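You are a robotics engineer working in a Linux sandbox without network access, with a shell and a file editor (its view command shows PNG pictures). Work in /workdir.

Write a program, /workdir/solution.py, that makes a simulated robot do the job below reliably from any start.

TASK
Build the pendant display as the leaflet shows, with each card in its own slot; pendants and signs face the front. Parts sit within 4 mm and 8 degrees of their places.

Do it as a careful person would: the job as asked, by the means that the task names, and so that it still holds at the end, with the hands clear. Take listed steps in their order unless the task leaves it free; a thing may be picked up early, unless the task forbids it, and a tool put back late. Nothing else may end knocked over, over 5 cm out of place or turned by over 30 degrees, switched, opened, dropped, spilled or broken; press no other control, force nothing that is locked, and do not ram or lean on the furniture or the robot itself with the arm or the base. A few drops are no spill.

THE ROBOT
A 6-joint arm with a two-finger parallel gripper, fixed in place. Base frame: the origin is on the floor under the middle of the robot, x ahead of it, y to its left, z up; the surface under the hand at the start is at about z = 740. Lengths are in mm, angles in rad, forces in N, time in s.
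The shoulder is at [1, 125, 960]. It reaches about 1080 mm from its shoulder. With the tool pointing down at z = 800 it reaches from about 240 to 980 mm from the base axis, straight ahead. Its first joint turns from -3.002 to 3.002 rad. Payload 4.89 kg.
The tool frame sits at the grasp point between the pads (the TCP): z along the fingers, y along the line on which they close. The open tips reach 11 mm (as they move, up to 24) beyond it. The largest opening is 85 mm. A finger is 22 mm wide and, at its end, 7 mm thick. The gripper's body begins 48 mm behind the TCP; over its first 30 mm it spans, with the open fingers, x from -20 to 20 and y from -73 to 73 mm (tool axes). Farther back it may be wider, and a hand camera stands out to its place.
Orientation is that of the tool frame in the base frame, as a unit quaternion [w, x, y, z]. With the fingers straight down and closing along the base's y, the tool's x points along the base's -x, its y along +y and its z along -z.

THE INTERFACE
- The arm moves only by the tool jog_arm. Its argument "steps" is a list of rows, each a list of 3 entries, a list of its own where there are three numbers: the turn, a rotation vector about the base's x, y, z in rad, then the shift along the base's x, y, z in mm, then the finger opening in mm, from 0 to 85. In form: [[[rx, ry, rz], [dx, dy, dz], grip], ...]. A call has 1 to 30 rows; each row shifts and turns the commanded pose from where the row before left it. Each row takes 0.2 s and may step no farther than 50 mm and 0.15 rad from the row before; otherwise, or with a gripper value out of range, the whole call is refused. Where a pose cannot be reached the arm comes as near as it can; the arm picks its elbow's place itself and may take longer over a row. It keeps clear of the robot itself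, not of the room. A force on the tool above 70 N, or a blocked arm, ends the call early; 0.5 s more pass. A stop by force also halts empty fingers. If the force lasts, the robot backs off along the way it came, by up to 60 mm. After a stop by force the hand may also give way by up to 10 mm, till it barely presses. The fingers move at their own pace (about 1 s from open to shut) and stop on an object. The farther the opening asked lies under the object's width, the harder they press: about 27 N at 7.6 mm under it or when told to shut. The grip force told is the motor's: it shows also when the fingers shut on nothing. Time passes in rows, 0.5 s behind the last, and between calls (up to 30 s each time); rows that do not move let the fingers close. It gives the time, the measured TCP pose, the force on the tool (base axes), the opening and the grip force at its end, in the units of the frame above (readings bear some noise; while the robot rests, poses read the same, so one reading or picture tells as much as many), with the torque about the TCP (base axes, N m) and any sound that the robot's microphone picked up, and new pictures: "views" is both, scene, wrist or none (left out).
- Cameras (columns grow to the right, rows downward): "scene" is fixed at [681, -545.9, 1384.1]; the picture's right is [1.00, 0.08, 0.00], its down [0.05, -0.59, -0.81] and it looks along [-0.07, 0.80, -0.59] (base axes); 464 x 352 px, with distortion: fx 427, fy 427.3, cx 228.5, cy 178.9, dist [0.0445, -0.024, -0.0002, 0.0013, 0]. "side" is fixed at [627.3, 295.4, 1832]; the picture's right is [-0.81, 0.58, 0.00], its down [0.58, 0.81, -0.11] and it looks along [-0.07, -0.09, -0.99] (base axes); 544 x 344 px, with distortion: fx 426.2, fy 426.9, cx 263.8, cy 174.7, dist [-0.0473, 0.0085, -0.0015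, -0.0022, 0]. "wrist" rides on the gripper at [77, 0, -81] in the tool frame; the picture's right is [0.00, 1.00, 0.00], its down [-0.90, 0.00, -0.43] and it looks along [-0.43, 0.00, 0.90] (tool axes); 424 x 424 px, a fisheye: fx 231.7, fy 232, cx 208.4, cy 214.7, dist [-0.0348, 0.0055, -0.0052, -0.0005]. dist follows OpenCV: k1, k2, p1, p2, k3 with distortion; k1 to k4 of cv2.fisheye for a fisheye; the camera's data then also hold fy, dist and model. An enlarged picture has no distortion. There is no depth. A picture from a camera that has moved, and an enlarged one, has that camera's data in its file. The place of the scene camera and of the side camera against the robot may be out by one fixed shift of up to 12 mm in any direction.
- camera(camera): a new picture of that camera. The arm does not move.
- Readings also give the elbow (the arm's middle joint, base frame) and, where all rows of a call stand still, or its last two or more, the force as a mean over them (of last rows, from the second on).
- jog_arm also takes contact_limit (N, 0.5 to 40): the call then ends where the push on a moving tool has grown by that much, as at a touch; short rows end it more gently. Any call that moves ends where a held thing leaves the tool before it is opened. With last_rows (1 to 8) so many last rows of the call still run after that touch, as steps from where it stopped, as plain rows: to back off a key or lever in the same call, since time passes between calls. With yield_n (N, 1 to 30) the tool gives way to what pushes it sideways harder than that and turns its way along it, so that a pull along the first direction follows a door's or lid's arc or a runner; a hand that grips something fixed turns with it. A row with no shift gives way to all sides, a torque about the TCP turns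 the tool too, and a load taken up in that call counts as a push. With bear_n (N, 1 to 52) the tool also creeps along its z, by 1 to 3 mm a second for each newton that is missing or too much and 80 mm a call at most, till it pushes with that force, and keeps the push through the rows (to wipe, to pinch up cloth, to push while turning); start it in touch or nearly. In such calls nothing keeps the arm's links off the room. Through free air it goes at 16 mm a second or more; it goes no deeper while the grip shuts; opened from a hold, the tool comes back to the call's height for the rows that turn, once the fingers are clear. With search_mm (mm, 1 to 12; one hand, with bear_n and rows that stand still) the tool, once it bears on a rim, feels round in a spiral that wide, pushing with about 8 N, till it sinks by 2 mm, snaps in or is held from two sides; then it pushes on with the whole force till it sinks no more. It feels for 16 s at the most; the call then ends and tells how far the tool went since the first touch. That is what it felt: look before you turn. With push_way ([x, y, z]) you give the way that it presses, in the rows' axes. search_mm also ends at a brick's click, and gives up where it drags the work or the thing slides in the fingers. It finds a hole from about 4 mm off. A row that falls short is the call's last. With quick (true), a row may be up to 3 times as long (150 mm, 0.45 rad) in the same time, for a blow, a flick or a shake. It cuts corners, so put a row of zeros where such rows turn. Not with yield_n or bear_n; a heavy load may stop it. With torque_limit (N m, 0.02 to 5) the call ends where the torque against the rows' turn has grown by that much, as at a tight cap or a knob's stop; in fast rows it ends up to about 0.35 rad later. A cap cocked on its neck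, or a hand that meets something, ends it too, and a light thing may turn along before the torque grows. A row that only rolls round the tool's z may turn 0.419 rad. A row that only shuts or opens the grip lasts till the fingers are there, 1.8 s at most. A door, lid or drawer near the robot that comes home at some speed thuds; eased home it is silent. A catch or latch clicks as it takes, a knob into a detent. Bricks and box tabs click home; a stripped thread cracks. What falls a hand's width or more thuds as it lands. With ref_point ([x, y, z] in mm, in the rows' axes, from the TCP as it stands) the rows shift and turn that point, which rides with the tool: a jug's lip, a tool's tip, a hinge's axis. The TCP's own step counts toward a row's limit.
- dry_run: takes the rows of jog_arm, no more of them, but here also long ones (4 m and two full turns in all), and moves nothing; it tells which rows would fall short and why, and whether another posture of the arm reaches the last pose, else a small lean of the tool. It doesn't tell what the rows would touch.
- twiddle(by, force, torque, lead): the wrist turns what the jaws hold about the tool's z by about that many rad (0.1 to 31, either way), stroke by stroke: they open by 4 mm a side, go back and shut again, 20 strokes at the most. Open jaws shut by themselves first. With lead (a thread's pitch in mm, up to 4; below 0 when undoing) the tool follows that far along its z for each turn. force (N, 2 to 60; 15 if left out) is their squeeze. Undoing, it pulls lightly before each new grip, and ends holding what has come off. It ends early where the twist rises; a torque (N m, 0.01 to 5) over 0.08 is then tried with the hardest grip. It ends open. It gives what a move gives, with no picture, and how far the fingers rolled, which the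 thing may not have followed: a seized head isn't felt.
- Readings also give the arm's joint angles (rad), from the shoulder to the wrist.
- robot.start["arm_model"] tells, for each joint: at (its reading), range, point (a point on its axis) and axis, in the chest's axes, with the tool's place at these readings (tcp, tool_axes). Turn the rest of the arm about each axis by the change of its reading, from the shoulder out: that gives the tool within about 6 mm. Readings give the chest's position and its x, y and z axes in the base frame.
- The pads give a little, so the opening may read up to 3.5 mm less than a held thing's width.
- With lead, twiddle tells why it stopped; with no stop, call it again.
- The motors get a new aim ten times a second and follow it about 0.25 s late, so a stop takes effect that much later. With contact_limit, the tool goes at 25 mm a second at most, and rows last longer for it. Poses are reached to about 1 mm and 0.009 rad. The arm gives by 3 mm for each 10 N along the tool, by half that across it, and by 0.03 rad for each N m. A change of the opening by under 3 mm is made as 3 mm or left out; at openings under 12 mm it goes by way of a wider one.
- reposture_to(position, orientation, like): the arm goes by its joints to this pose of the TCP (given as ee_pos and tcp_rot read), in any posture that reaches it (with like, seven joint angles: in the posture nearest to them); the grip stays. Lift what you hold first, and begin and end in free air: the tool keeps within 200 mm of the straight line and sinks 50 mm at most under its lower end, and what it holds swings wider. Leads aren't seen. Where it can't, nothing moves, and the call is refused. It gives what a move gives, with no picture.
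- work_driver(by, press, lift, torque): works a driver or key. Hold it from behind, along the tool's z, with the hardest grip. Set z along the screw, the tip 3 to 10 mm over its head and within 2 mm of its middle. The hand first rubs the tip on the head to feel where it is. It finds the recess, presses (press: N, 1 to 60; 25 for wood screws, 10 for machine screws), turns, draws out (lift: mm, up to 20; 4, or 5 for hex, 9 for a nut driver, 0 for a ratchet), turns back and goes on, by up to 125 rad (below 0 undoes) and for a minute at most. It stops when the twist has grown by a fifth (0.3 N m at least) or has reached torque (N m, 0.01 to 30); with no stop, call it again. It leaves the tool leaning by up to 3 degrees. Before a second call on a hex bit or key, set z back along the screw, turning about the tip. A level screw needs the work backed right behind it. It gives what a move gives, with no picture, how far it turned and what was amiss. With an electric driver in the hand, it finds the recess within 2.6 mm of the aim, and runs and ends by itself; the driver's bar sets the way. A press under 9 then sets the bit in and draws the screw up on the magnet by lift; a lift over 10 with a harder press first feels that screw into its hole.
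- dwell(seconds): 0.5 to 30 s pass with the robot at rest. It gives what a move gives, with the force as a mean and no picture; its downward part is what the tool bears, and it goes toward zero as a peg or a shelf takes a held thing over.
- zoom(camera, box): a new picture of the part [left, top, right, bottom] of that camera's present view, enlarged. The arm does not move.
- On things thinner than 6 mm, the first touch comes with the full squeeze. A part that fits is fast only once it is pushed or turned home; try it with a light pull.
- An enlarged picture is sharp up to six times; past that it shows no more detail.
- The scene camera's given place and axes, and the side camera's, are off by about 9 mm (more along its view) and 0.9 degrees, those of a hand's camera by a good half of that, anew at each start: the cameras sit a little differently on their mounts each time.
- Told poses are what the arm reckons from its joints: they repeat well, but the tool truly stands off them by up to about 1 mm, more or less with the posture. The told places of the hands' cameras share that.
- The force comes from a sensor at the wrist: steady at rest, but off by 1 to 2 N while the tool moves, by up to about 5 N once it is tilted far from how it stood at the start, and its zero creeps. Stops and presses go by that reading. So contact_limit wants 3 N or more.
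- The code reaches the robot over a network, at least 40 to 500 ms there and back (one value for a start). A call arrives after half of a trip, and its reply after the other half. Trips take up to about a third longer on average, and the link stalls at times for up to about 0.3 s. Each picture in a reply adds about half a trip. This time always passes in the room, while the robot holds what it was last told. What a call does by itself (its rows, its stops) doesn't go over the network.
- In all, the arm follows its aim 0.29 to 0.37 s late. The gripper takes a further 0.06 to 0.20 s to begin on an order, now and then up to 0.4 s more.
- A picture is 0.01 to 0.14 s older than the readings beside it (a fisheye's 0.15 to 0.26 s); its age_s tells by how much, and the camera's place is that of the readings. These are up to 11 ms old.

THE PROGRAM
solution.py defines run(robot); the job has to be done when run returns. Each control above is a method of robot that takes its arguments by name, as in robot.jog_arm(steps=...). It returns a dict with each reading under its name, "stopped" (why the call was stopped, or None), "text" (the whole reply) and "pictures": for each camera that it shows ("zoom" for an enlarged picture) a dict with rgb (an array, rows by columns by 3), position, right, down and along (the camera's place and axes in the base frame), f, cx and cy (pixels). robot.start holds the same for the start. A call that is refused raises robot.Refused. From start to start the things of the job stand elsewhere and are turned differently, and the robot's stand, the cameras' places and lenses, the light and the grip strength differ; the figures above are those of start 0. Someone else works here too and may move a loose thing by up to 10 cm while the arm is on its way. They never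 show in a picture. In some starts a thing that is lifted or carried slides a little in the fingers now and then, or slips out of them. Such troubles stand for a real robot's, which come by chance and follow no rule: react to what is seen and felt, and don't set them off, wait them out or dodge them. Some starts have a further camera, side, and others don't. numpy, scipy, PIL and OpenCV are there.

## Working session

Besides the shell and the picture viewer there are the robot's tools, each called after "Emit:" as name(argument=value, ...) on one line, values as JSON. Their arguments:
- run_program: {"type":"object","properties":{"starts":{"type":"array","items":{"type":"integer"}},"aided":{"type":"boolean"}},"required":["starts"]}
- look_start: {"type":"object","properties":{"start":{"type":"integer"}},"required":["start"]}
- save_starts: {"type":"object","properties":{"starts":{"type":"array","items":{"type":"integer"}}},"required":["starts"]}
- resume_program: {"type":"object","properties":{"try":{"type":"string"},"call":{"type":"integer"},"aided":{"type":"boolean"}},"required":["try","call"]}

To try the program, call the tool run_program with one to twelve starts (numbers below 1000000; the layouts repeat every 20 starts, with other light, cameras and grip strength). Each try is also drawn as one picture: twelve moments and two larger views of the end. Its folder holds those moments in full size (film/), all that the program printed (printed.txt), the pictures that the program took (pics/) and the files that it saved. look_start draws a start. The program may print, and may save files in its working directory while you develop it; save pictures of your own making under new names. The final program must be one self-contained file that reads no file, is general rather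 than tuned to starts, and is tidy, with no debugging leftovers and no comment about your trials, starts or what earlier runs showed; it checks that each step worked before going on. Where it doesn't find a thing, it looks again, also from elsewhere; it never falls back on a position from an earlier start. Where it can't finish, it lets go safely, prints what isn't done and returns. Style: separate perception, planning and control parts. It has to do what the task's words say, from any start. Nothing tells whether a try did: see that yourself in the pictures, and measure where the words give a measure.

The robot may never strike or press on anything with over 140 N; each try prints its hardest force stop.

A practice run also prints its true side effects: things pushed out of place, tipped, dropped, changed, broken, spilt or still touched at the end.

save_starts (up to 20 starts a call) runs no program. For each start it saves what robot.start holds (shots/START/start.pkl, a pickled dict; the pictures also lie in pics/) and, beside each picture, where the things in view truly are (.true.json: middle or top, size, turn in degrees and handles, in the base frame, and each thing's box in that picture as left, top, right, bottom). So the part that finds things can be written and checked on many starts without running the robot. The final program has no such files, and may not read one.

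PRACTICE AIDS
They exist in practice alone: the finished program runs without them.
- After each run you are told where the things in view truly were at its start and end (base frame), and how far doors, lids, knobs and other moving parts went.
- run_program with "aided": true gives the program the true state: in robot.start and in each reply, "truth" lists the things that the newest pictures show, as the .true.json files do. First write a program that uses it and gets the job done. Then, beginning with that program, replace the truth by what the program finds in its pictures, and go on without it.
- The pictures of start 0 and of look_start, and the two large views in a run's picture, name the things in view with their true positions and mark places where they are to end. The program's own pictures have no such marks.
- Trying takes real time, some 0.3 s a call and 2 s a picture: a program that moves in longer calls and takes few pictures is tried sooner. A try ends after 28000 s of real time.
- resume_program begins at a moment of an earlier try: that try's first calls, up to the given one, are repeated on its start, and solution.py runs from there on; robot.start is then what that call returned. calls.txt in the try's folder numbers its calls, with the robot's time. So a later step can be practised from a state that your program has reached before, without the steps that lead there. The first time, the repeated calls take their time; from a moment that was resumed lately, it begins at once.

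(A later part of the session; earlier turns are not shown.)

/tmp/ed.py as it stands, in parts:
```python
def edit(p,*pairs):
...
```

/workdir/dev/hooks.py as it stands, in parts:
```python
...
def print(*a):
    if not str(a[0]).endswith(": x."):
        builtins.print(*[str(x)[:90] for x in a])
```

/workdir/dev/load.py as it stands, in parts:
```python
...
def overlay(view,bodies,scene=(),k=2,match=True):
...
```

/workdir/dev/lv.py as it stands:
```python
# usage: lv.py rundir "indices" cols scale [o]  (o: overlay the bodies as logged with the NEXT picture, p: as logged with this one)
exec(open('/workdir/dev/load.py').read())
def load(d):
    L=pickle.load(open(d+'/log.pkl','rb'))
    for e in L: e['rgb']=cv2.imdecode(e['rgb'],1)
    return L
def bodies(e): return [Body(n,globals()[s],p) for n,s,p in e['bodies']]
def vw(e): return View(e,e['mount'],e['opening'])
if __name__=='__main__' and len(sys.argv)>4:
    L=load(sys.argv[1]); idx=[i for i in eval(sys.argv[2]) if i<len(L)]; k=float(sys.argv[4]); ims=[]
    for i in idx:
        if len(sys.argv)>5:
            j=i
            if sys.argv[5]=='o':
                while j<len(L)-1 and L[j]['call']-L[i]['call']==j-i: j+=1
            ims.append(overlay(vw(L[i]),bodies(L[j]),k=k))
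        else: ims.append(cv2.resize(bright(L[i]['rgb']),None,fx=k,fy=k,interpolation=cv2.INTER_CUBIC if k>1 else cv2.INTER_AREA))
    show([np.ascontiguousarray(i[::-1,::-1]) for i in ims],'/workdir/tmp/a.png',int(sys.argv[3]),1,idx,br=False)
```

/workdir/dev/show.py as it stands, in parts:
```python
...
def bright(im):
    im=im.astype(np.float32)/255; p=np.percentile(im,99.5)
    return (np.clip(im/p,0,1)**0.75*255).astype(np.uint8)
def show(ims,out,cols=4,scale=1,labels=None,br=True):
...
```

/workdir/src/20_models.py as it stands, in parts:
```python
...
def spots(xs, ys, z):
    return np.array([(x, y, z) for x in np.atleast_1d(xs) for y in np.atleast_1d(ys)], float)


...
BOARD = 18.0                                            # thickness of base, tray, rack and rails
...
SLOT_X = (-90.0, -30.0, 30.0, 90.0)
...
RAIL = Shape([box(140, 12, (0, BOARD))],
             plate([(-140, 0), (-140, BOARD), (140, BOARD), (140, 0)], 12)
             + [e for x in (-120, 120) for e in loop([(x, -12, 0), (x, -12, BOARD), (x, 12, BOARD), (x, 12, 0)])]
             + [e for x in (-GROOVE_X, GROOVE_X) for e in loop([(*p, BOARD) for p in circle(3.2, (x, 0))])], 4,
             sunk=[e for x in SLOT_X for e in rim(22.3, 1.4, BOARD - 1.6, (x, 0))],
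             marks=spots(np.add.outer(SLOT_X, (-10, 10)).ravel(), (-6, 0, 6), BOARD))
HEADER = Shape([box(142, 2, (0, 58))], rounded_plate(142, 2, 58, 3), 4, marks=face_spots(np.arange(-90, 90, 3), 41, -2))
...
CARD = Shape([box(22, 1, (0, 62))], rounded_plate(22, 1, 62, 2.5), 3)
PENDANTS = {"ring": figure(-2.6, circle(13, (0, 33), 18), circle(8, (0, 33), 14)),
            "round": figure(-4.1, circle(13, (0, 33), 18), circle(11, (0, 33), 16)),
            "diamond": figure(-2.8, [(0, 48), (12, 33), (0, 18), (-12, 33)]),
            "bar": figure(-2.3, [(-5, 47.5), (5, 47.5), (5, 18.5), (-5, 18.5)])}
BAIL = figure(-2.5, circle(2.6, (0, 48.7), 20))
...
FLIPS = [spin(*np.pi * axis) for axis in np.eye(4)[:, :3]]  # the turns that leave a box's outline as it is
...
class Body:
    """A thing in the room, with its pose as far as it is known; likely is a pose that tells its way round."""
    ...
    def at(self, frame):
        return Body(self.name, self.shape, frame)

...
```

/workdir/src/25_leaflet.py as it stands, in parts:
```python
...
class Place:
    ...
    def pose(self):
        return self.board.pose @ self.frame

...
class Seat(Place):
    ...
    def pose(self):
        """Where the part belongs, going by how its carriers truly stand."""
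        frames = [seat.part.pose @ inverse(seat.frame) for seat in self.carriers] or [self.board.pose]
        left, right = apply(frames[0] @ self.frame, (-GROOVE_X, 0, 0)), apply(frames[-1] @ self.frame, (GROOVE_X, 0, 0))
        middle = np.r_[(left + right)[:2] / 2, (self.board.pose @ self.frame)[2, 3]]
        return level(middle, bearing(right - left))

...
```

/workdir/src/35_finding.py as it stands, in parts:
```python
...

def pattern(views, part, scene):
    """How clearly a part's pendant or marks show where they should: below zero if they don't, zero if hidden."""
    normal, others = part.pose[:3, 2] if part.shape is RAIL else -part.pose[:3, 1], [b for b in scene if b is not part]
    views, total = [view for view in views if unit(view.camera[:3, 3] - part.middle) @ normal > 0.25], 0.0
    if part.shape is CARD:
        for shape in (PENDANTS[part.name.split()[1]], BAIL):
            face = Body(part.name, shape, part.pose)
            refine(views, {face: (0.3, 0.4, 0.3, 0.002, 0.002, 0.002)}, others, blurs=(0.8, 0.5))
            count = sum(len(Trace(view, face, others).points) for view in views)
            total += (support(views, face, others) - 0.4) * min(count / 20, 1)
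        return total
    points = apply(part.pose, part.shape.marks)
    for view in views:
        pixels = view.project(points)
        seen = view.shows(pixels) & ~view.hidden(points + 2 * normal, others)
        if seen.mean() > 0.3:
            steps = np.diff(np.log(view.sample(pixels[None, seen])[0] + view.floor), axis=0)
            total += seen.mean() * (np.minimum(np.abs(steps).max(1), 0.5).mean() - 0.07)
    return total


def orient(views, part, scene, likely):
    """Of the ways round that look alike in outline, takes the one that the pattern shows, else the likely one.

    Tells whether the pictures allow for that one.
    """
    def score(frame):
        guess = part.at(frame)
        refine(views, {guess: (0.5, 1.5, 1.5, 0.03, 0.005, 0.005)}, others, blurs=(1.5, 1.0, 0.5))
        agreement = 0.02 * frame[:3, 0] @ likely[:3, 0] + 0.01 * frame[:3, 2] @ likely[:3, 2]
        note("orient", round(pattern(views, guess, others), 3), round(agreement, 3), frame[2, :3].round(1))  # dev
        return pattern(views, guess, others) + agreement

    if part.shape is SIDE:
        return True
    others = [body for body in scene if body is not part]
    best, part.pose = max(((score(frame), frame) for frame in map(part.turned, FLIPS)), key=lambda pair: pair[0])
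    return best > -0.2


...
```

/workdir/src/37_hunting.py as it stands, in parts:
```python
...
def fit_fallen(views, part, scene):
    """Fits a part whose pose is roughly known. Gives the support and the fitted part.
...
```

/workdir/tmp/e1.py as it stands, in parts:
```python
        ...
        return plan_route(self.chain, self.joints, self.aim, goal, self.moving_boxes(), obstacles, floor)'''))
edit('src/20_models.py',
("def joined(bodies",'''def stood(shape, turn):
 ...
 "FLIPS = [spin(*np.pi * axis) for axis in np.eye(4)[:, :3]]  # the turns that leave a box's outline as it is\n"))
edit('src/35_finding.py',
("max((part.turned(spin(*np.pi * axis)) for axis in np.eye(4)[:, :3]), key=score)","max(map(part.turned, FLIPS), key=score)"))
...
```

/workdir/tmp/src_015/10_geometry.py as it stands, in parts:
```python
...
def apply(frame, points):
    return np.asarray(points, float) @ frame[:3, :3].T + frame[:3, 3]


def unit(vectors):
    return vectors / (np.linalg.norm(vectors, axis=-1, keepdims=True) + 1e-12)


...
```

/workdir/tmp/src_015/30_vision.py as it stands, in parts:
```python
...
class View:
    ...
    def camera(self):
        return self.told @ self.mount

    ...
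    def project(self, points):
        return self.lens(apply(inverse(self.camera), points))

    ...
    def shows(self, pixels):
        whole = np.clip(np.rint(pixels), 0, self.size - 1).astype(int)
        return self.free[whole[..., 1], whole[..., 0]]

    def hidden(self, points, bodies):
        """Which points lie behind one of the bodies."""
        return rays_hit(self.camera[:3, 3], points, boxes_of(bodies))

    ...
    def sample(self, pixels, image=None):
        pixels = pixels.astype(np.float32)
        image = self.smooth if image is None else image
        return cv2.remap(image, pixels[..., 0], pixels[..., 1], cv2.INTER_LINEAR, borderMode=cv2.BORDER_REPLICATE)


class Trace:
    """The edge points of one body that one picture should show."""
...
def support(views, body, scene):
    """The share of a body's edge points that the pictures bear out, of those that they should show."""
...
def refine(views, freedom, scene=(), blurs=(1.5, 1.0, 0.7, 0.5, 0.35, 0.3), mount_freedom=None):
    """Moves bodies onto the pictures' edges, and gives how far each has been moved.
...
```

```bash
cd /workdir; cat src/37_hunting.py; cat dev/inject.py dev/cards.py; sed -n 60,133p src/10_geometry.py
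```

```text
# ======================================================================
# Perception: finding a part that has fallen, whichever way it lies
# ======================================================================

PART_TINTS = {"side": [MATERIALS["dark"], (0.8, -1.6, -1.0)], "rail": [MATERIALS["cream"]],
              "header": [MATERIALS["red"], MATERIALS["paper"]],
              "nameplate": [BRASS, (0.5, -1.2, 0.6), (0.4, -0.3, -1.4)],
              "black": [(0.2, 0.2, -1.5)], "teal": [CARD_TINTS["teal"]], "white": [(0.35, -0.04, 0.6), (0.35, -0.1, -0.2)]}


def strange_clues(view, part, scene):
    """Per pixel, what the known things don't explain: the edges, and how much the colour is the part's."""
    def likeness(seen):
        misses = (seen[..., None, :] - np.array(PART_TINTS[part.name.split()[0]])) / (0.28, 0.6, 0.6)
        return np.exp(-0.5 * (misses ** 2).sum(-1)).max(-1)

    seen, labels = tints(view.smooth, view.table_colour), np.zeros(view.free.shape, np.uint8)
    scene = sorted(scene, key=lambda body: body.corners[:, 2].max() * (body.shape is not LEAFLET))
    for number, body in enumerate(scene):
        view.paint(labels, inverse(view.camera) @ body.boxes, number + 1)
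    expected = np.zeros((len(scene) + 1, 3))
    for number in np.unique(labels[view.free & (labels > 0)]):
        expected[number] = np.median(seen[view.free & (labels == number)], 0)
    change = seen - expected[labels]
    change[..., 2] *= np.where(change[..., 2] < 0, 0.4, 1.0)
    known = np.maximum(np.exp(-0.5 * ((change / (0.15, 0.3, 0.22)) ** 2).sum(-1)), likeness(expected)[labels])
    if part.shape is SIDE:
        known[np.array([False] + [body.shape in (BASE, SIDE) for body in scene])[labels]] = 1
    explained = cv2.morphologyEx(labels, cv2.MORPH_GRADIENT, np.ones((3, 3), np.uint8))
    for body in scene:
        radius = max(2, round(2.6 * view.focal[0] / np.linalg.norm(view.camera[:3, 3] - body.middle)))
        for pixel in view.project(apply(body.pose, Trace(view, body, scene).points)):
            cv2.circle(explained, np.rint(pixel).astype(int).tolist(), radius, 1, -1)
    own = likeness(seen)
    weight = np.array([1] + [0.3 if body.shape is LEAFLET else 1 for body in scene])[labels] * view.free * (explained == 0)
    edge_weight = weight * (0.3 + 0.7 * cv2.dilate(np.float32(own), np.ones((5, 5), np.uint8)))
    colour = np.float32(own * (1 - known) * weight)
    colour = np.maximum(colour - cv2.GaussianBlur(colour, (0, 0), 30), 0) - 0.3 * (1 - own) * weight
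    return np.float32(view.edges * edge_weight[..., None]), np.float32(colour)


def settle(views, part, scene):
    """Fits a part that may lie any way, and gives its support."""
    if part.shape.half[0] > 100:
        search(views, part, scene, np.array([26, 0, 0, 0, 0, 0]), 1.3)
    refine(views, {part: (2, 2, 2, 0.05, 0.05, 0.05)}, scene, blurs=(2.5, 1.5, 1.0, 0.7, 0.5, 0.35))
    return support(views, part, scene)


def fit_fallen(views, part, scene):
    """Fits a part whose pose is roughly known. Gives the support and the fitted part.

    A rail may have rolled over, and its long edges fit in many places; but it can't be sunk into a board.
    """
    boards = [body for body in scene if body.shape in (BASE, TRAY, RACK)]
    ground = np.concatenate([boxes_of(boards), [boards[0].pose @ box(3000, 3000, (-100, 0))]])
    spans = [(4, 4, 4, 0.13 * (part.shape is CARD), 0, 0)] + [(4, 10, 10, 0.27, 0.03, 0)] * (part.shape is RAIL)
    fits = []
    for span, quarter in itertools.product(spans, range(len(spans))):
        guess = part.at(part.turned(spin(x=quarter * np.pi / 2)))
        search(views, guess, scene, np.array(span), 2.0)
        fit = settle(views, guess, scene)
        fits.append((fit + 0.05 * min(clearance(guess.boxes, ground) + 3, 0) * (part.shape is RAIL), guess))
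    return max(fits, key=lambda fit: fit[0])


class Room:
    """How far each spot near a place is from the known things; inside them, that is below zero."""

    CELL = 4.0

    def __init__(self, bodies, place, reach, table):
        boxes = boxes_of(bodies)
        self.origin = np.array([place[0] - reach, place[1] - reach, table - 5 * self.CELL])
        self.size = np.ceil(np.array([2 * reach, 2 * reach, 240]) / self.CELL).astype(int)
        grid = np.float32(np.moveaxis(np.indices(self.size), 0, -1) * self.CELL + self.origin)
        self.gaps = np.minimum(grid[..., 2] - table, 20)
        for solid, corners in zip(boxes, corners_of(boxes)):
            near = tuple(map(slice, self.cells(corners.min(0) - 20), self.cells(corners.max(0) + 20) + 1))
            half = np.linalg.norm(solid[:3, :3], axis=0)
            gaps = ((np.abs(apply(inverse(solid), grid[near])) - 1) * half).max(-1)
            self.gaps[near] = np.minimum(self.gaps[near], gaps)
        for body, depth in itertools.product(bodies, np.arange(0, SOCKET, 3)):
            slots = apply(body.pose, body.shape.points[body.shape.depths > 0] - depth * UP)
            self.gaps[tuple(self.cells(slots).T)] = 0

    def cells(self, points):
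        return np.clip(np.rint((points - self.origin) / self.CELL), 0, self.size - 1).astype(int)

    def gaps_at(self, points):
        return self.gaps[tuple(np.moveaxis(self.cells(points), -1, 0))]

    def oddness(self, points):
        """How far each set of points is from resting on something: sunk into it, or afloat."""
        gaps = self.gaps_at(points)
        return 0.3 * np.maximum(-gaps - 2, 0).mean(1) + 0.02 * np.maximum(gaps.min(1) - 6, 0)


class Hunt:
    """A search by many guesses, each of which climbs towards what the pictures show."""

    def __init__(self, views, part, scene, table, spread):
        self.views, self.part, self.scene, self.table, self.spread = views, part, scene, table, spread
        shape = part.shape
        self.clues = [strange_clues(view, part, scene) for view in views]
        self.room = Room(scene, part.middle, 2.5 * spread + 150, table)
        self.random = np.random.default_rng(len(views))
        self.half = shape.half
        inner = self.random.uniform(np.maximum(shape.low, -120), np.minimum(shape.high, 120), (400, 3))
        inside = np.any([(np.abs(apply(inverse(b), inner)) < 1).all(1) for b in shape.boxes], 0)
        order = self.random.permutation(np.flatnonzero((shape.depths == 0) & (shape.radii == 0)))
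        self.inner, self.rims = inner[inside] - shape.middle, shape.points[order] - shape.middle
        self.tangents = shape.tangents[order]

    def rate(self, turns, middles, count, cell):
        """How well each guess fits, going by that many points on its edges and in its body."""
        points = np.r_[self.inner[:count], self.rims[:count], self.rims[:count] + self.tangents[:count]]
        faces = self.half.prod() / self.half
        clues = []
        for view, images in zip(self.views, self.clues):
            scale = view.focal[0] / np.linalg.norm(view.camera[:3, 3] - middles.mean(0))
            clues.append([cv2.GaussianBlur(image, (0, 0), max(0.5 * cell * scale, 0.5)) for image in images])
        scores = []
        for first in range(0, len(turns), 10000):
            axes, places = turns[first:first + 10000], middles[first:first + 10000]
            placed, score = points @ axes.transpose(0, 2, 1) + places[:, None], 0
            for view, (edges, colour) in zip(self.views, clues):
                inner, rims, ahead = np.split(view.lens(np.float32(apply(inverse(view.camera), placed))), 3, 1)
                area = np.abs(np.einsum("ni,nij->nj", unit(places - view.camera[:3, 3]), axes)) @ faces / faces.max()
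                score += view.sample(inner, colour).mean(1) * np.sqrt(area)
                score -= (view.sample(rims, edges) * doubled(unit(ahead - rims))).sum(2).mean(1) * (1.5 + cell / 3)
            astray = ((places - self.part.middle)[:, :2] ** 2).sum(1) / self.spread ** 2
            scores.append(score / len(self.views) - self.room.oddness(placed[:, :2 * count]) - 0.05 * astray)
        return np.concatenate(scores)

    def likely_spots(self, count):
        """Spots near where the part was last, mostly those that show its colour from all sides."""
        places = self.random.normal(self.part.middle, 1.6 * self.spread, (600, 500, 3))
        places[..., 2] = self.table + self.random.exponential(50, places.shape[:2])
        colour = np.mean([view.sample(view.project(places), clue[1]) for view, clue in zip(self.views, self.clues)], 0)
        weights = ((np.maximum(colour, 0) + 0.03) ** 3 * (self.room.gaps_at(places) > -3)).ravel().astype(float)
        return self.random.choice(places.reshape(-1, 3), count, p=weights / weights.sum())

    def guesses(self, count):
        """Poses in which the part may have come to rest."""
        def mostly(usual, chance, other):
            return np.where(self.random.random(count) < chance, usual, other)

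        anyhow = self.random.uniform(-np.pi, np.pi, (3, count))
        quarters = self.random.integers(4, size=(2, count)) * np.pi / 2
        tumbled = mostly(quarters[0] * (self.part.shape in (SIDE, CARD)), 0.6, anyhow[1] / 2)
        angles = [mostly(self.random.normal(heading(self.part.pose), 0.4, count), 0.5, anyhow[0]),
                  mostly(mostly(0, 0.5, self.random.normal(0, 0.2, count)), 0.75, tumbled),
                  mostly(quarters[1], 0.65, anyhow[2])]
        turns = Rotation.from_euler("ZYX", np.transpose(angles)).as_matrix()
        middles = self.likely_spots(count) - np.einsum("nij,nj->ni", turns, self.random.choice(self.inner, count))
        middles[::3] = self.random.normal(self.part.middle, self.spread, middles[::3].shape)
        lowest = (turns[:, 2] @ (self.part.shape.corners - self.part.shape.middle).T).min(1)
        middles[:, 2] = self.table - lowest + mostly(mostly(0, 0.5, BOARD), 0.75, self.random.uniform(0, 110, count))
        return turns, middles

    def climb(self, turns, middles, cell, tries=30):
        """Replaces each guess by the best of some near it. Gives the new guesses and their scores."""
        levers = np.hypot(np.roll(self.half, 1), np.roll(self.half, 2))
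        moves = self.random.normal(0, cell, (len(turns), tries, 6)) / np.r_[0.7, 0.7, 0.7, 0.7 * levers]
        moves *= self.random.random(moves.shape) < 0.4
        moves[:, 0] = 0
        places = (middles[:, None] + moves[..., :3] @ turns.transpose(0, 2, 1)).reshape(-1, 3)
        axes = np.repeat(turns, tries, 0) @ Rotation.from_rotvec(moves[..., 3:].reshape(-1, 3)).as_matrix()
        scores = self.rate(axes, places, 48, cell).reshape(-1, tries)
        best = scores.argmax(1) + np.arange(len(turns)) * tries
        return axes[best], places[best], scores.max(1)

    def varied(self, turns, middles, scores, count):
        """The best guesses, of which no two lie in nearly the same place."""
        order = np.argsort(-scores)
        cells = np.c_[np.floor(middles / 20), np.rint(1.5 * turns).reshape(-1, 9)]
        firsts = np.unique(cells[order], axis=0, return_index=True)[1]
        best = order[np.sort(firsts)[:count]]
        return turns[best], middles[best], scores[best]

    def run(self, hints=()):
        """The likeliest poses of the part, the best first; hints are poses that are weighed as well."""
        turns, middles = self.guesses(300000)
        for count, keep in ((8, 25000), (40, 400)):
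            turns, middles, scores = self.varied(turns, middles, self.rate(turns, middles, count, 8), keep)
        for cell, keep in ((8, 300), (6, 200), (5, 150), (4, 100), (3, 80), (2, 60), (1.5, 40), (1, 24)):
            for _ in range(3):
                turns, middles, scores = self.climb(turns, middles, cell)
            turns, middles, scores = self.varied(turns, middles, scores, keep)
        frames = [pose(middle, turn_of(turn)) @ shift(*-self.part.shape.middle) for turn, middle in zip(turns, middles)]
        fits = []
        for score, frame in zip(list(scores) + [scores[0]] * len(hints), frames + list(hints)):
            guess = self.part.at(frame)
            fits.append((score + 1.5 * settle(self.views, guess, self.scene), guess))
        note("hunt", [(round(s, 2), g.middle.round().tolist()) for s, g in sorted(fits, key=lambda fit: -fit[0])[:3]])  # dev
        return [guess for _, guess in sorted(fits, key=lambda fit: -fit[0])]


# ---------------------------------------------------------------- dev: injected slips
CHANCE = {"side": 0.5, "rail": 0.4, "header": 1.0, "nameplate": 1.0, "card": 0.15}
LATE = 0.2
_fly = Pilot.fly
_rng = []
_seen = set()


def fly(self, route):
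    if not _rng:
        _rng.append(np.random.default_rng(int(self.wide.rgb.sum())))
    rng, part = _rng[0], self.held
    if part and id(part) not in _seen:
        _seen.add(id(part))
        if rng.random() < CHANCE.get(part.name.split()[-1], 0):
            n = max(int(rng.uniform(0.6, 1.0) * len(route)), 1) if rng.random() < LATE else min(int(rng.integers(4, 16)), len(route))
            rows, last, wide = [], self.aim, min(self.held_width + 25.0, 85)
            for i, f in enumerate(route[:n]):
                st = step_between(last, f); last = f
                rows.append([st[3:].tolist(), st[:3].tolist(), 0.0 if i < n - 2 else wide])
            rows += [[[0, 0, 0], [0, 0, 0], wide]] * 2
            for i in range(0, len(rows), 30):
                self.reading = self.robot.jog_arm(steps=rows[i:i + 30])
            self.aim = self.tool
            self.reading = self.robot.jog_arm(steps=[[[0, 0, 0], [0, 0, 0], wide]] * 2)
            note("DROP", part.name, list(twist(self.tool @ inverse(self.grasp)).round(3)), n, len(route))
            raise Slip("x")
    _fly(self, route)


Pilot.fly = fly

CHANCE.update(side=0, rail=0, card=1.0, header=1, nameplate=1)

def unit(vectors):
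    return vectors / (np.linalg.norm(vectors, axis=-1, keepdims=True) + 1e-12)


def wrap(angle):
    return (angle + np.pi) % (2 * np.pi) - np.pi


def heading(frame):
    """The direction of a pose's x axis, seen from above."""
    return bearing(frame[:3, 0])


def bearing(vector):
    return np.arctan2(vector[1], vector[0])


def level(position, direction):
    return pose(position, (0, 0, direction))


def step_between(a, b):
    """Shift and turn, in the room's axes, that lead from one pose to another."""
    return np.r_[b[:3, 3] - a[:3, 3], turn_of(b[:3, :3] @ a[:3, :3].T)]


def stepped(frame, step):
    result = spin(*step[3:]) @ frame
    result[:3, 3] = frame[:3, 3] + step[:3]
    return result


def box(x, y, z):
    """A box as the map from the cube [-1, 1]^3; each side is a range, or a number for plus and minus that."""
    low, high = np.array([(-r, r) if np.isscalar(r) else sorted(r) for r in (x, y, z)], float).T
    return shift(*(low + high) / 2) @ np.diag(np.r_[(high - low) / 2, 1])


def bar(a, b, width, radius):
    """A box round the line between two points of the y-z plane."""
    way = np.subtract(b, a)
    return pose((0, *a), (np.arctan2(way[1], way[0]), 0, 0)) @ box(width, (0, np.hypot(*way)), radius)


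def corners_of(boxes):
    return np.einsum("nij,kj->nki", boxes[:, :3, :3], CORNERS) + boxes[:, None, :3, 3]


def rays_hit(origin, ends, boxes, skin=0.2):
    """Which straight lines from origin to ends pass through one of the boxes, deeper than its skin."""
    back = np.linalg.inv(boxes)
    limits = 1 - skin / np.linalg.norm(boxes[:, :3, :3], axis=1)
    start = back[:, :3, :3] @ origin + back[:, :3, 3]
    way = np.einsum("nij,pj->pni", back[:, :3, :3], ends - origin) + 1e-12
    first, second = (-limits - start) / way, (limits - start) / way
    enter, leave = np.minimum(first, second).max(2), np.maximum(first, second).min(2)
    return ((enter < leave) & (leave > 0) & (enter < 1)).any(1)


def clearance(first, second, enough=40.0):
    """The least gap between two sets of boxes by separating axes, up to enough; below zero they overlap."""
    spans = [np.abs(boxes[:, :3, :3]).sum(2) for boxes in (first, second)]
    apart = np.abs(first[:, None, :3, 3] - second[None, :, :3, 3]) - spans[0][:, None] - spans[1][None]
    i, j = np.nonzero(apart.max(2) < enough)
    if not len(i):
        return enough
    a, b = first[i, :3, :3].transpose(0, 2, 1), second[j, :3, :3].transpose(0, 2, 1)
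    crossed = np.cross(unit(a)[:, :, None], unit(b)[:, None]).reshape(-1, 9, 3)
    axes = unit(np.concatenate([a, b, crossed + 1e-7], 1))
    gaps = np.abs(np.einsum("nki,ni->nk", axes, first[i, :3, 3] - second[j, :3, 3]))
    gaps -= np.abs(axes @ np.concatenate([a, b], 1).transpose(0, 2, 1)).sum(2)
    return min(gaps.max(1).min(), enough)
```

```bash
cd /workdir; grep -n "" runs/018_start21/notes.txt | awk -F'[][|]' '$2>=410' | cut -d: -f2- | cut -c1-140 | grep -v orient | head -50; echo; awk -F'[][|]' '$2>=445' runs/019_start37/notes.txt | cut -c1-140 | grep -v orient| head -70; echo; awk -F'[][|]' '$2>=133 && $2<165' runs/019_start32/notes.txt | cut -c1-140
```

```text
[410|140] base 0.8 [ 0.069 -0.454 -0.134  0.     0.    -0.003]
[410|140] rival 0.45
[410|140] SEATED header 0.72 [-0.978  0.755  0.415  0.01  -0.002 -0.001]
[410|140] MOVE nameplate nameplate 2.0 Seat [  0. -68.   8.   0.   0.   0.] [-0.     0.    48.161  0.     3.142  0.   ] 3.0 0.16
[413|141] pick nameplate [-4.884 -0.359 -0.022 -0.002  0.    -0.026]
[415|142] pick nameplate [-2.632  0.221 -0.061  0.011 -0.    -0.001]
[417|142] grip 3.2 [-0.2  0.8  1.5]
[420|143] base 0.68 [0.1   0.585 0.347 0.    0.    0.003]
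[420|143] held 0.74 [ 0.296 -0.382  0.008  0.001 -0.    -0.003]
[420|143] miss 2.96 [-0.613  0.735 26.391 -0.004 -0.002 -0.   ]
[422|144] base 0.74 [-0.104  0.071  0.183  0.    -0.     0.002]
[422|144] held 0.69 [ 0.407  0.36   0.009 -0.    -0.     0.001]
[422|144] miss 0.41 [ 0.006  0.182 -0.576  0.004 -0.006 -0.005]
[424|144] STOP stopped in row 11: the force on the tool changed by as muc [-0.4  0.1  0.5]
[424|144] down (0, 0) True [ 0.168  0.911  3.988  0.004 -0.006 -0.005] 4.0 [-0.4  0.1  0.5]
[426|144] STOP stopped in row 9: the force on the tool changed by as much [-0.2  0.2  0.8]
[426|144] down (0, -4.5) True [ 0.577 -4.161  6.304  0.004  0.    -0.005] 6.3 [-0.2  0.2  0.8]
[428|144] STOP stopped in row 12: the force on the tool changed by as muc [-0.3  0.7  1. ]
[428|144] down (0, 0) True [ 0.806  0.472  3.343  0.004  0.    -0.005] 3.3 [-0.3  0.7  1. ]
[430|144] STOP stopped in row 12: the force on the tool changed by as muc [ 0.  -0.3  0.5]
[430|144] down (-1.5, 0) True [-1.151  1.236  1.1    0.004 -0.006 -0.004] 1.1 [ 0.  -0.3  0.5]
[434|145] base 0.84 [ 0.531 -0.592 -0.161  0.     0.    -0.002]
[434|145] rival 0.49
[434|145] SEATED nameplate 0.43 [-1.922 -0.757 -0.01  -0.109 -0.008  0.006]
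[439|147] examine nameplate [(0.55)] [-0.969 -0.038  3.81   0.007 -0.058 -0.016]
[439|147] DRAG nameplate -16.0 [499.446 138.763 808.557  -1.097   2.944   0.   ] [-60.486 -52.359   0.   ]
[444|147] STOP stopped in row 16: the force on the tool changed by as muc [-0.7  0.3  2.6]
[445|147] drag [-1.2  1.2  4.4] [ 0.596 -0.991  0.014  0.002  0.     0.001]
[446|147] dragged [-0.2  0.5  1.1] [79.052 -1.324  1.614  0.003  0.001  0.001]
[452|149] examine nameplate [(0.06)] [ 3.905 -0.551  0.573 -0.048  0.035 -0.018]
[464|157] base 0.73 [-0.53   0.58  -0.286  0.     0.    -0.001]
[464|157] tray 0.93 [ 0.025  0.855 -0.387  0.    -0.     0.001]
[464|157] rack 0.84 [ 0.354 -0.052 -0.682  0.     0.    -0.   ]
[464|157] hunt [((1.76), [500.0, 137.0, 769.0]), ((1.68), [501.0, 143.0, 769.0]), ((1.68), [503.0, 139.0, 769.0])]
[469|159] examine nameplate [(0.7)] [-0.724  0.089  0.713  0.013  0.012  0.009]
[469|159] MOVE nameplate nameplate 8.9 Seat [  0. -68.   8.   0.   0.   0.] [34.195  0.    49.704 -0.    -2.967 -0.   ] 3.0 0.16
[472|160] pick nameplate [ 3.852 -0.351 -0.001 -0.01   0.    -0.01 ]
[474|161] pick nameplate [ 0.515 -0.276 -0.004 -0.01   0.    -0.   ]
[476|161] grip 2.8 [0.  0.3 2. ]
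[479|162] base 0.77 [ 1.603 -0.131  0.459  0.    -0.     0.002]
[479|162] held 0.84 [ 0.015  0.013 -0.003 -0.001  0.    -0.003]
[479|162] miss 2.07 [-2.107  0.97  10.97   0.001 -0.    -0.003]
[481|163] base 0.81 [-0.608 -0.067  0.356  0.     0.     0.   ]
[481|163] held 0.82 [-0.012  0.012 -0.002 -0.001 -0.    -0.003]
[481|163] miss 0.74 [ 0.204  0.639 -0.488  0.001 -0.    -0.002]
[483|163] STOP stopped in row 11: the force on the tool changed by as muc [-0.5 -0.2  2.3]
[483|163] down (0, 0) True [ 0.857  0.566  4.449  0.001 -0.002 -0.002] 4.4 [-0.5 -0.2  2.3]
[485|163] STOP stopped in row 9: the force on the tool changed by as much [-0.4  0.1  2.4]
[485|163] down (0, -4.5) True [ 1.008 -4.308  5.798 -0.     0.006 -0.003] 5.8 [-0.4  0.1  2.4]
[487|163] STOP stopped in row 10: the force on the tool changed by as muc [-0.6  0.1  2.9]

[445|149] rack 0.93 [-0.226  0.331  0.015  0.     0.    -0.   ]
[445|149] pick nameplate [-0.073 -0.855  0.183 -0.029  0.     0.   ]
[447|150] rack 0.89 [ 0.139  0.34  -0.011  0.    -0.     0.   ]
[447|150] pick nameplate [ 0.204  0.663  0.052  0.011 -0.    -0.002]
[449|150] grip 2.9 [-0.2 -0.3 -0.8]
[452|151] base 0.69 [-0.725  0.267  1.231 -0.     0.     0.005]
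[452|151] held 0.7 [ 0.145 -0.378  0.007  0.001 -0.    -0.   ]
[452|151] miss 1.5 [ 0.503  2.684 25.267 -0.001 -0.005 -0.005]
[454|152] base 0.71 [ 0.144 -0.073  0.164  0.     0.    -0.005]
[454|152] held 0.81 [ 0.172 -0.347  0.008 -0.    -0.    -0.001]
[454|152] miss 1.34 [ 0.372  1.062 -0.285 -0.001 -0.003  0.009]
[456|153] base 0.75 [ 0.154 -0.298  0.459  0.     0.     0.   ]
[456|153] held 0.75 [ 0.222 -0.148  0.    -0.    -0.     0.   ]
[456|153] miss 0.53 [-0.289  0.28  -0.783 -0.001 -0.004 -0.   ]
[458|153] STOP stopped in row 15: the force on the tool changed by as muc [ 0.  -0.6 -0.5]
[458|153] down (0, 0) True [-0.085  1.314 -3.056 -0.001 -0.003 -0.003] -3.1 [ 0.  -0.6 -0.5]
[462|154] base 0.69 [ 1.37  -1.241 -0.525  0.     0.    -0.001]
[462|154] rival 0.63
[462|154] SEATED nameplate 0.87 [-1.763  1.015 -0.111  0.118 -0.    -0.003]
[464|155] base 0.83 [-0.952  1.84  -1.711 -0.    -0.     0.001]
[464|155] rival 0.48
[464|155] SEATED black ring card 0.84 [ 0.919  0.548  0.081  0.074 -0.001  0.002]
[464|155] rival 0.72
[464|155] SEATED black diamond card 0.85 [ 1.298 -0.132 -0.024 -0.019 -0.     0.001]
[464|155] rival 0.69
[464|155] SEATED black round card 0.76 [ 0.045  0.124 -0.058  0.02   0.     0.   ]
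[464|155] rival 0.66
[464|155] SEATED black bar card 0.9 [ 0.508  0.634  0.02   0.086 -0.     0.   ]
[466|156] base 0.78 [-0.246  0.092  0.07   0.    -0.     0.   ]
[466|156] rival 0.57
[466|156] SEATED teal bar card 0.77 [ 0.367 -0.88   0.164 -0.122 -0.002  0.003]
[466|156] rival 0.68
[466|156] SEATED teal ring card 0.79 [-0.013 -0.025  0.038  0.001 -0.001  0.002]
[466|156] rival 0.76
[466|156] SEATED teal diamond card 0.86 [ 0.528 -0.483 -0.007 -0.065 -0.     0.   ]
[466|156] rival 0.66
[466|156] SEATED teal round card 0.85 [ 0.905  0.304  0.099  0.047  0.002 -0.001]
[468|157] base 0.74 [-0.115 -0.007  0.347  0.    -0.    -0.003]
[468|157] rival 0.52
[468|157] SEATED white round card 0.88 [-0.457 -0.032 -0.041  0.005  0.     0.003]
[468|157] rival 0.67
[468|157] SEATED white bar card 0.88 [-1.154  0.066 -0.048  0.02   0.001  0.002]
[468|157] rival 0.67
[468|157] SEATED white ring card 0.91 [-0.556  0.324  0.104  0.05  -0.     0.001]
[468|157] rival 0.71
[468|157] SEATED white diamond card 0.91 [-0.505  0.348  0.157  0.048  0.002 -0.   ]
[470|158] base 0.8 [ 0.425 -0.184 -0.313 -0.    -0.     0.003]
[470|158] rival 0.4
[470|158] SEATED header 0.69 [ 0.035  0.543  0.045  0.012 -0.001 -0.002]
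[472|159] base 0.71 [-2.022  1.082 -1.071  0.     0.    -0.002]
[472|159] rival 0.62
[472|159] SEATED nameplate 0.86 [0.647 0.819 0.25  0.145 0.003 0.001]
[477|161] base 0.61 [ 1.469 -0.103  0.453  0.     0.     0.001]
[477|161] examine nameplate [(0.78)] [-2.375  0.647 -0.009  0.019 -0.019 -0.011]
[477|161] DRAG nameplate -16.0 [486.323 129.467 803.757  -1.182   2.911   0.   ] [-57.343 -55.784   0.   ]
[482|161] STOP stopped in row 14: the force on the tool changed by as muc [-0.5 -0.4 -1.1]
[483|161] drag [0.2 0.7 0.7] [ 1.122  0.007  0.089  0.007 -0.003  0.006]
[484|161] dragged [-0.1 -0.4 -2. ] [81.517 -0.747  1.389  0.004 -0.002  0.006]
[490|163] examine nameplate [(0.01)] [-2.221 -0.204  0.176 -0.035 -0.024 -0.009]
[502|171] base 0.73 [ 0.103 -0.859  0.741  0.     0.     0.002]
[502|171] tray 0.93 [-0.99   1.178 -0.271  0.     0.     0.   ]
[502|171] rack 0.87 [ 0.337 -0.472 -0.398  0.    -0.    -0.001]
[502|171] hunt [((1.85), [489.0, 129.0, 764.0]), ((1.23), [481.0, 137.0, 775.0]), ((1.22), [485.0, 131.0, 776.0])]
[507|173] base 0.67 [ 0.637  0.328 -0.029 -0.     0.    -0.   ]
[507|173] examine nameplate [(0.77)] [-1.799  1.042 -0.267  0.033 -0.03  -0.017]
[507|173] DRAG nameplate -13.256569608873711 [472.351 144.346 802.983   2.246   2.197  -0.   ] [ -1.769 -79.98    0.   ]
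[511|173] STOP stopped in row 13: the force on the tool changed by as muc [-0.4  0.2 -0.7]
[512|173] drag [0.5 1.1 1.3] [-2.129 -0.613 -0.85  -0.001  0.003 -0.004]
[513|173] dragged [-0.6 -0.6 -1.4] [-82.88   -2.028   0.25    0.002   0.003  -0.004]
[520|175] examine nameplate [(0.04)] [-3.072  1.222  1.556  0.035  0.01   0.002]

[133|58] base 0.83 [-0.624 -0.074  0.05   0.     0.     0.001]
[133|58] rival 0.93
[133|58] SEATED middle rail 0.93 [ 0.28  -0.118  0.268  0.005  0.     0.001]
[133|58] MOVE top rail rail 0.0 Seat [ 0. 41. 76.  0.  0.  0.] [-0.     0.    28.931  0.     3.142  0.   ] 24.0 0.0
[138|60] pick rail [-1.335 -0.592  0.363 -0.    -0.    -0.007]
[141|62] pick rail [ 0.076  0.155 -0.068  0.    -0.001  0.001]
[143|62] grip 24.0 [ 0.2 -0.2 -0.1]
[144|62] DETOUR
[145|62] DETOUR
[145|62] TROUBLE there is no free way for the arm
[151|64] base 0.63 [ 0.244 -0.067 -0.531 -0.     0.    -0.   ]
[151|64] base 0.62 [ 0.003 -0.003 -0.071 -0.     0.    -0.   ]
[155|66] base 0.73 [-0.421  0.003  1.036  0.     0.     0.001]
[155|66] held 0.65 [ 0.167  0.075  0.407  0.    -0.001 -0.   ]
[155|66] held 0.66 [ 0.202  0.081  1.107  0.     0.006 -0.   ]
[155|66] miss 0.18 [-0.058 -0.176 71.036  0.004 -0.001  0.   ]
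[158|68] base 0.76 [ 0.308 -0.207  0.107  0.     0.     0.001]
[158|68] held 0.93 [-0.18  -0.034 -0.261  0.    -0.001  0.   ]
[158|68] miss 0.41 [-0.098 -0.25   2.015  0.004 -0.001 -0.001]
[160|68] STOP stopped in row 21: the force on the tool changed by as muc [ 0.3 -0.2  1.2]
[160|68] down (0, 0) True [-0.021  0.059  0.115  0.004  0.001 -0.001] 0.1 [ 0.3 -0.2  1.2]
[164|69] base 0.85 [-0.219 -0.025 -0.798  0.     0.    -0.002]
[164|69] rival 0.91
[164|69] SEATED top rail 0.91 [-0.238 -0.041  0.154  0.004  0.003  0.001]
[164|69] MOVE black ring card black ring card 0.2 Seat [-90.  41.  80.   0.   0.   0.] [-0.     0.    74.124  0.     3.142  0.   ] 2.0 0.0
```

```bash
cd /workdir; cat dev/ed.py dev/build.sh; sed -n 1,60p src/10_geometry.py; cat tmp/t65.py | head -70
```

```text
def edit(p,*pairs):
    s=open(p).read()
    for a,b in pairs:
        if isinstance(a,tuple):
            i=s.index(a[0]); j=s.index(a[1],i) if a[1] else len(s); s=s[:i]+b+s[j:]
        else:
            assert a in s,(p,a); s=s.replace(a,b)
    open(p,'w').write(s)
#!/bin/bash
# usage: build.sh [extra dev files...]
cd /workdir; cat src/*.py "$@" > solution.py; python3 -m py_compile solution.py && wc -l solution.py
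"""Builds the pendant display as its leaflet shows.

The hand camera is calibrated on the display's base, and models of the parts are fitted to the edges in
its pictures. Each part is located just before it is gripped, measured again in the hand together with its
seat, lowered under a force limit and checked once it has been let go.

Parts: geometry, models, perception, planning, control, and the job that ties them together.
"""

import collections
import functools
import itertools

import cv2
import numpy as np
from scipy.optimize import least_squares, linear_sum_assignment
from scipy.spatial.transform import Rotation

# ======================================================================
# Geometry (mm, rad; poses are 4 x 4 matrices)
# ======================================================================

DEG = np.pi / 180
UP = np.array([0.0, 0.0, 1.0])
CORNERS = np.array(list(itertools.product((-1.0, 1.0), repeat=3)))


def pose(position=(0, 0, 0), turn=(0, 0, 0)):
    """The pose with this position and this rotation vector."""
    result = np.eye(4)
    result[:3, :3] = cv2.Rodrigues(np.array(turn, float))[0]
    result[:3, 3] = position
    return result


def shift(x=0.0, y=0.0, z=0.0):
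    return pose((x, y, z))


def spin(x=0.0, y=0.0, z=0.0):
    return pose(turn=(x, y, z))


def turn_of(matrix):
    return Rotation.from_matrix(matrix[:3, :3]).as_rotvec()


def twist(frame):
    """Position and rotation vector of a pose, as six numbers."""
    return np.r_[frame[:3, 3], turn_of(frame)]


def inverse(frame):
    return np.linalg.inv(frame)


def apply(frame, points):
    return np.asarray(points, float) @ frame[:3, :3].T + frame[:3, 3]


exec(open('/workdir/tmp/t64.py').read().split("if __name__=='__main__':\n  rng")[0])
def state(d,i):
    L=load(d); w=world_of(L[i]); k=int(d.split('start')[-1])%20
    for s in w.seats:
        if all(c.part for c in s.carriers): any(s.takes(p) for p in w.loose if p.name==s.kind)
    return Chain(pickle.load(open('shots/%d/start.pkl'%k,'rb'))),w
if __name__=='__main__':
  for d,i,name in eval(sys.argv[1]):
    chain,w=state('runs/'+d,i); seat=[s for s in w.seats if s.name==name][0]; part=[p for p in w.loose if p.name==name][0]
    print(name,twist(inverse(w.tray.pose)@part.pose),[p.name for p in w.loose]); out=''
    for _ in range(5):
        m=plan_move(chain,w,[part],seat,collections.Counter())
        if not m: out+=' NONE'; break
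        out+=' '+tag(m)
        if m.place is seat: break
        part.pose=m.place.pose
    print(out)
```

```bash
cd /workdir; cp -r src bak_src_019 2>/dev/null; python3 - <<'E'
exec(open('dev/ed.py').read())
edit('src/20_models.py',
 ("marks=spots(np.add.outer(SLOT_X, (-10, 10)).ravel(), (-6, 0, 6), BOARD))",
  "marks=spots(np.add.outer(SLOT_X, (-14, -7, 0, 7, 14)).ravel(), (-5, -2, -1, 0, 1, 2, 5), BOARD))"))
edit('src/35_finding.py',
 (("def pattern(views","def orient("),'''def pattern(views, part, scene):
    """How clearly a part's slots, lettering or pendant show where they should: below zero if not, zero if hidden."""
    normal, least = (part.pose[:3, 2], 0.35) if part.shape is RAIL else (-part.pose[:3, 1], 0.25)
    views = [view for view in views if unit(view.camera[:3, 3] - part.middle) @ normal > least]
    others = [body for body in scene if body is not part]
    if part.shape is CARD:
        return sum(figure_shown(views, part, shape, others) for shape in (PENDANTS[part.name.split()[1]], BAIL))
    points, total = apply(part.pose, part.shape.marks), 0.0
    for view in views:
        pixels = view.project(points)
        seen = view.shows(pixels) & ~view.hidden(points + 2 * normal, others)
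        colours = np.log(view.sample(pixels[None])[0] + view.floor)
        if part.shape is RAIL:
            across = colours.mean(1).reshape(-1, 7)
            dips = across[:, [0, -1]].min(1) - across[:, 1:-1].min(1)
            total += np.mean((np.clip(dips, 0, 0.5) - 0.2) * seen.reshape(-1, 7).all(1))
        elif seen.mean() > 0.3:
            steps = np.abs(np.diff(colours[seen], axis=0)).max(1)
            total += seen.mean() * (np.minimum(steps, 0.5).mean() - 0.07)
    return total


def figure_shown(views, card, shape, scene):
    """How clearly this figure's outline shows on a card."""
    face = Body(card.name, shape, card.pose)
    refine(views, {face: (0.3, 0.4, 0.3, 0.002, 0.002, 0.002)}, scene, blurs=(0.8, 0.5))
    count = sum(len(Trace(view, face, scene).points) for view in views)
    return (support(views, face, scene) - 0.4) * min(count / 20, 1)


'''))
edit('src/37_hunting.py',
 ("for span, quarter in itertools.product(spans, range(len(spans))):","for span, quarter in itertools.product(spans, range(4 if part.shape is RAIL else 1)):"))
E
cat > tmp/t82.py <<'E'
# replay every rail examine of the logs
import sys,re
dirs=sys.argv[1:]; sys.argv=['x']
exec(open('/workdir/dev/lv.py').read())
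def note(*a): pass
for d in dirs:
    ev=[(int(m[1]),m[2]) for m in re.finditer(r'\[\d+\|(\d+)\] examine rail \[\((.*?)\)\]',open(d+'/notes.txt').read())]
    if not ev: continue
    L=pickle.load(open(d+'/log.pkl','rb'))
    for i,old in ev:
        if i>1000: continue
        es=[dict(L[j],rgb=cv2.imdecode(L[j]['rgb'],1)) for j in (i-1,i)]
        V=[vw(e) for e in es]; B=bodies(es[1]); c=V[1].camera
        r=min((b for b in B if b.shape is RAIL),key=lambda b:np.linalg.norm(V[1].project(b.middle)-212)+np.linalg.norm(V[0].project(b.middle)-212))
        S=[b for b in B if b is not r]; t=time.time()
        fit,g=fit_fallen(V,r,S); ps=[round(float(pattern(V,g.at(f),S)),2) for f in map(g.turned,FLIPS)]
        ok=orient(V,g,S,r.pose)
        nxt=[b for b in bodies(L[min(i+1,len(L)-1)]) if b.shape is RAIL]; o=min(nxt,key=lambda b:np.linalg.norm(b.middle-g.middle))
        print(d[5:],i,'old',old,'new %.2f'%fit,ps,ok,'up',g.pose[2,:3].round(1),'agree %.2f'%(o.pose[:3,2]@g.pose[:3,2]),'d %.1f'%np.linalg.norm(o.middle-g.middle),'%.0fs'%(time.time()-t),flush=True)
E
time python3 tmp/t82.py runs/019_start30 runs/017* runs/018* runs/019_start3[1-9] runs/019_start4*
```

```text
019_start30 14 old 0.76 new 0.92 [-0.2, -0.2, 0.0, 0.0] True up [ 0. -1.  0.] agree -1.00 d 0.9 3s
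019_start30 60 old 0.65 new 0.82 [-0.4, -0.4, 0.0, 0.0] True up [-0.  0. -1.] agree -0.48 d 3.5 4s
019_start30 65 old 0.57 new 0.65 [-0.2, -0.2, 0.0, 0.0] True up [-0.   0.9 -0.5] agree -0.48 d 286.6 4s
019_start30 71 old 0.82 new 0.82 [-0.4, -0.4, 0.0, 0.0] True up [ 0. -0. -1.] agree -1.00 d 0.6 3s
019_start30 84 old 0.66 new 0.94 [0.6, 0.6, 0.0, 0.0] True up [ 0. -0.  1.] agree 1.00 d 0.6 3s
019_start30 883 old 0.37 new 0.43 [-0.14, -0.14, 0.0, 0.0] True up [-0. -1.  0.] agree 0.02 d 15.1 3s
019_start30 889 old 0.31 new 0.35 [-0.35, -0.35, 0.0, 0.0] True up [ 0.  0. -1.] agree 0.65 d 358.4 4s
019_start30 891 old 0.68 new 0.73 [-0.06, -0.06, 0.0, 0.0] True up [ 0. -0. -1.] agree -1.00 d 2.0 2s
019_start30 899 old 0.62 new 0.83 [0.0, 0.0, 0.0, 0.0] True up [ 0.  -0.3  1. ] agree 0.95 d 18.0 2s
019_start30 901 old 0.68 new 0.88 [0.0, 0.0, 0.0, 0.0] True up [-0.   0.1  1. ] agree 0.99 d 12.5 2s
019_start30 909 old 0.64 new 0.73 [-0.36, -0.36, 0.0, 0.0] True up [ 0. -0. -1.] agree -1.00 d 15.7 2s
019_start30 915 old 0.63 new 0.55 [0.0, 0.0, 0.0, 0.0] True up [-0. -0.  1.] agree 0.74 d 15.5 1s
019_start30 920 old 0.67 new 0.70 [0.0, 0.0, 0.0, 0.0] True up [0.  1.  0.1] agree 0.07 d 6.8 1s
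019_start30 925 old 0.64 new 0.93 [0.0, 0.0, 0.0, 0.0] True up [ 0.  -0.4  0.9] agree 0.92 d 15.2 2s
019_start30 931 old 0.65 new 0.93 [0.0, 0.0, 0.0, 0.0] True up [ 0.  -0.3  0.9] agree 0.95 d 18.3 2s
019_start30 933 old 0.68 new 0.84 [0.0, 0.0, 0.0, 0.0] True up [ 0.  -1.   0.1] agree 0.12 d 5.4 2s
019_start30 939 old 0.67 new 0.87 [0.0, 0.0, 0.0, 0.0] True up [ 0.  -1.   0.1] agree 0.12 d 6.0 2s
019_start30 945 old 0.49 new 0.73 [0.0, 0.0, 0.0, 0.0] True up [0.  1.  0.3] agree 0.31 d 11.4 2s
019_start30 951 old 0.92 new 0.92 [-0.4, -0.4, 0.0, 0.0] True up [ 0.  -0.1 -1. ] agree 1.00 d 0.0 4s
019_start30 957 old 0.84 new 0.84 [-0.2, -0.2, 0.05, 0.05] True up [-0. -1.  0.] agree 1.00 d 0.4 4s
019_start30 963 old 0.91 new 0.93 [0.6, 0.6, 0.0, 0.0] True up [-0.  0.  1.] agree 1.00 d 0.7 4s
019_start30 977 old 0.84 new 0.84 [0.0, 0.0, 0.6, 0.6] True up [ 0. -0.  1.] agree 1.00 d 0.6 4s
019_start30 979 old 0.84 new 0.84 [0.0, 0.0, 0.6, 0.6] True up [ 0. -0.  1.] agree 1.00 d 0.5 4s
019_start30 996 old 0.89 new 0.92 [0.6, 0.6, 0.0, 0.0] True up [ 0. -0.  1.] agree 1.00 d 0.9 4s
017_start34 22 old 0.87), (0.59 new 0.91 [0.57, 0.57, 0.0, 0.0] True up [0. 0. 1.] agree 1.00 d 1.2 3s
017_start34 63 old 0.47), (0.38 new 0.88 [0.6, 0.6, 0.0, 0.0] True up [-0. -0.  1.] agree -0.31 d 1.7 4s
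017_start34 65 old 0.58), (0.51 new 0.88 [0.6, 0.6, 0.0, 0.0] True up [-0. -0.  1.] agree 0.27 d 2.3 3s
017_start34 83 old 0.56), (0.51 new 0.88 [0.6, 0.6, 0.0, 0.0] True up [0. 0. 1.] agree 0.24 d 0.5 3s
017_start34 88 old 0.56), (0.6 new 0.88 [0.6, 0.6, 0.0, 0.0] True up [-0. -0.  1.] agree 0.91 d 2.2 3s
017_start34 93 old 0.5), (0.54 new 0.87 [0.6, 0.6, 0.0, 0.0] True up [-0. -0.  1.] agree 1.00 d 321.0 3s
017_start34 99 old 0.81), (0.56 new 0.88 [0.6, 0.6, 0.0, 0.0] True up [0. 0. 1.] agree 1.00 d 1.4 3s
017_start39 61 old 0.88), (0.59 new 0.89 [0.6, 0.6, 0.0, 0.0] True up [0. 0. 1.] agree 1.00 d 2.3 3s
017_start39 82 old 0.89), (0.55 new 0.89 [0.6, 0.6, 0.0, 0.0] True up [-0.  0.  1.] agree 1.00 d 1.8 4s
017_start39 92 old 0.8), (0.63 new 0.87 [0.6, 0.6, 0.0, 0.0] True up [-0.  0.  1.] agree 1.00 d 2.0 3s
017_start39 102 old 0.87), (0.64 new 0.87 [0.6, 0.6, 0.0, 0.0] True up [-0.  0.  1.] agree 1.00 d 2.3 3s
017_start39 121 old 0.88), (0.55 new 0.88 [0.6, 0.6, 0.0, 0.0] True up [ 0. -0.  1.] agree 1.00 d 1.7 4s
018_start23 69 old 0.84 new 0.86 [0.6, 0.6, 0.0, 0.0] True up [-0. -0.  1.] agree 1.00 d 1.0 3s
019_start33 23 old 0.91 new 0.93 [0.57, 0.57, 0.0, 0.0] True up [ 0. -0.  1.] agree 1.00 d 2.0 3s
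019_start35 14 old 0.88 new 0.88 [-0.03, -0.03, -0.06, -0.06] True up [ 0. -1.  0.] agree 1.00 d 0.9 3s
019_start35 62 old 0.88 new 0.88 [-0.06, -0.06, -0.03, -0.03] True up [ 0. -1.  0.] agree 1.00 d 0.9 3s
019_start35 72 old 0.93 new 0.94 [0.6, 0.6, 0.0, 0.0] True up [-0.  0.  1.] agree 1.00 d 1.0 3s
019_start35 81 old 0.86 new 0.92 [0.6, 0.6, 0.0, 0.0] True up [ 0. -0.  1.] agree 1.00 d 1.2 3s
real	2m5.811s
user	2m5.791s
sys	0m2.959s
```

```bash
cd /workdir; python3 - <<'E'
import sys
sys.argv=['x']
exec(open('/workdir/dev/lv.py').read())
L=load('runs/019_start35')
ims=[]
for i in (13,14):
    ims.append(cv2.resize(bright(L[i]['rgb']),None,fx=1.6,fy=1.6,interpolation=cv2.INTER_CUBIC))
    ims.append(overlay(vw(L[i]),bodies(L[15]),k=1.6))
show([np.ascontiguousarray(i[::-1,::-1]) for i in ims],'/workdir/tmp/a.png',2,1,[13,13,14,14],br=False)
E
```

```text
(no output)
```

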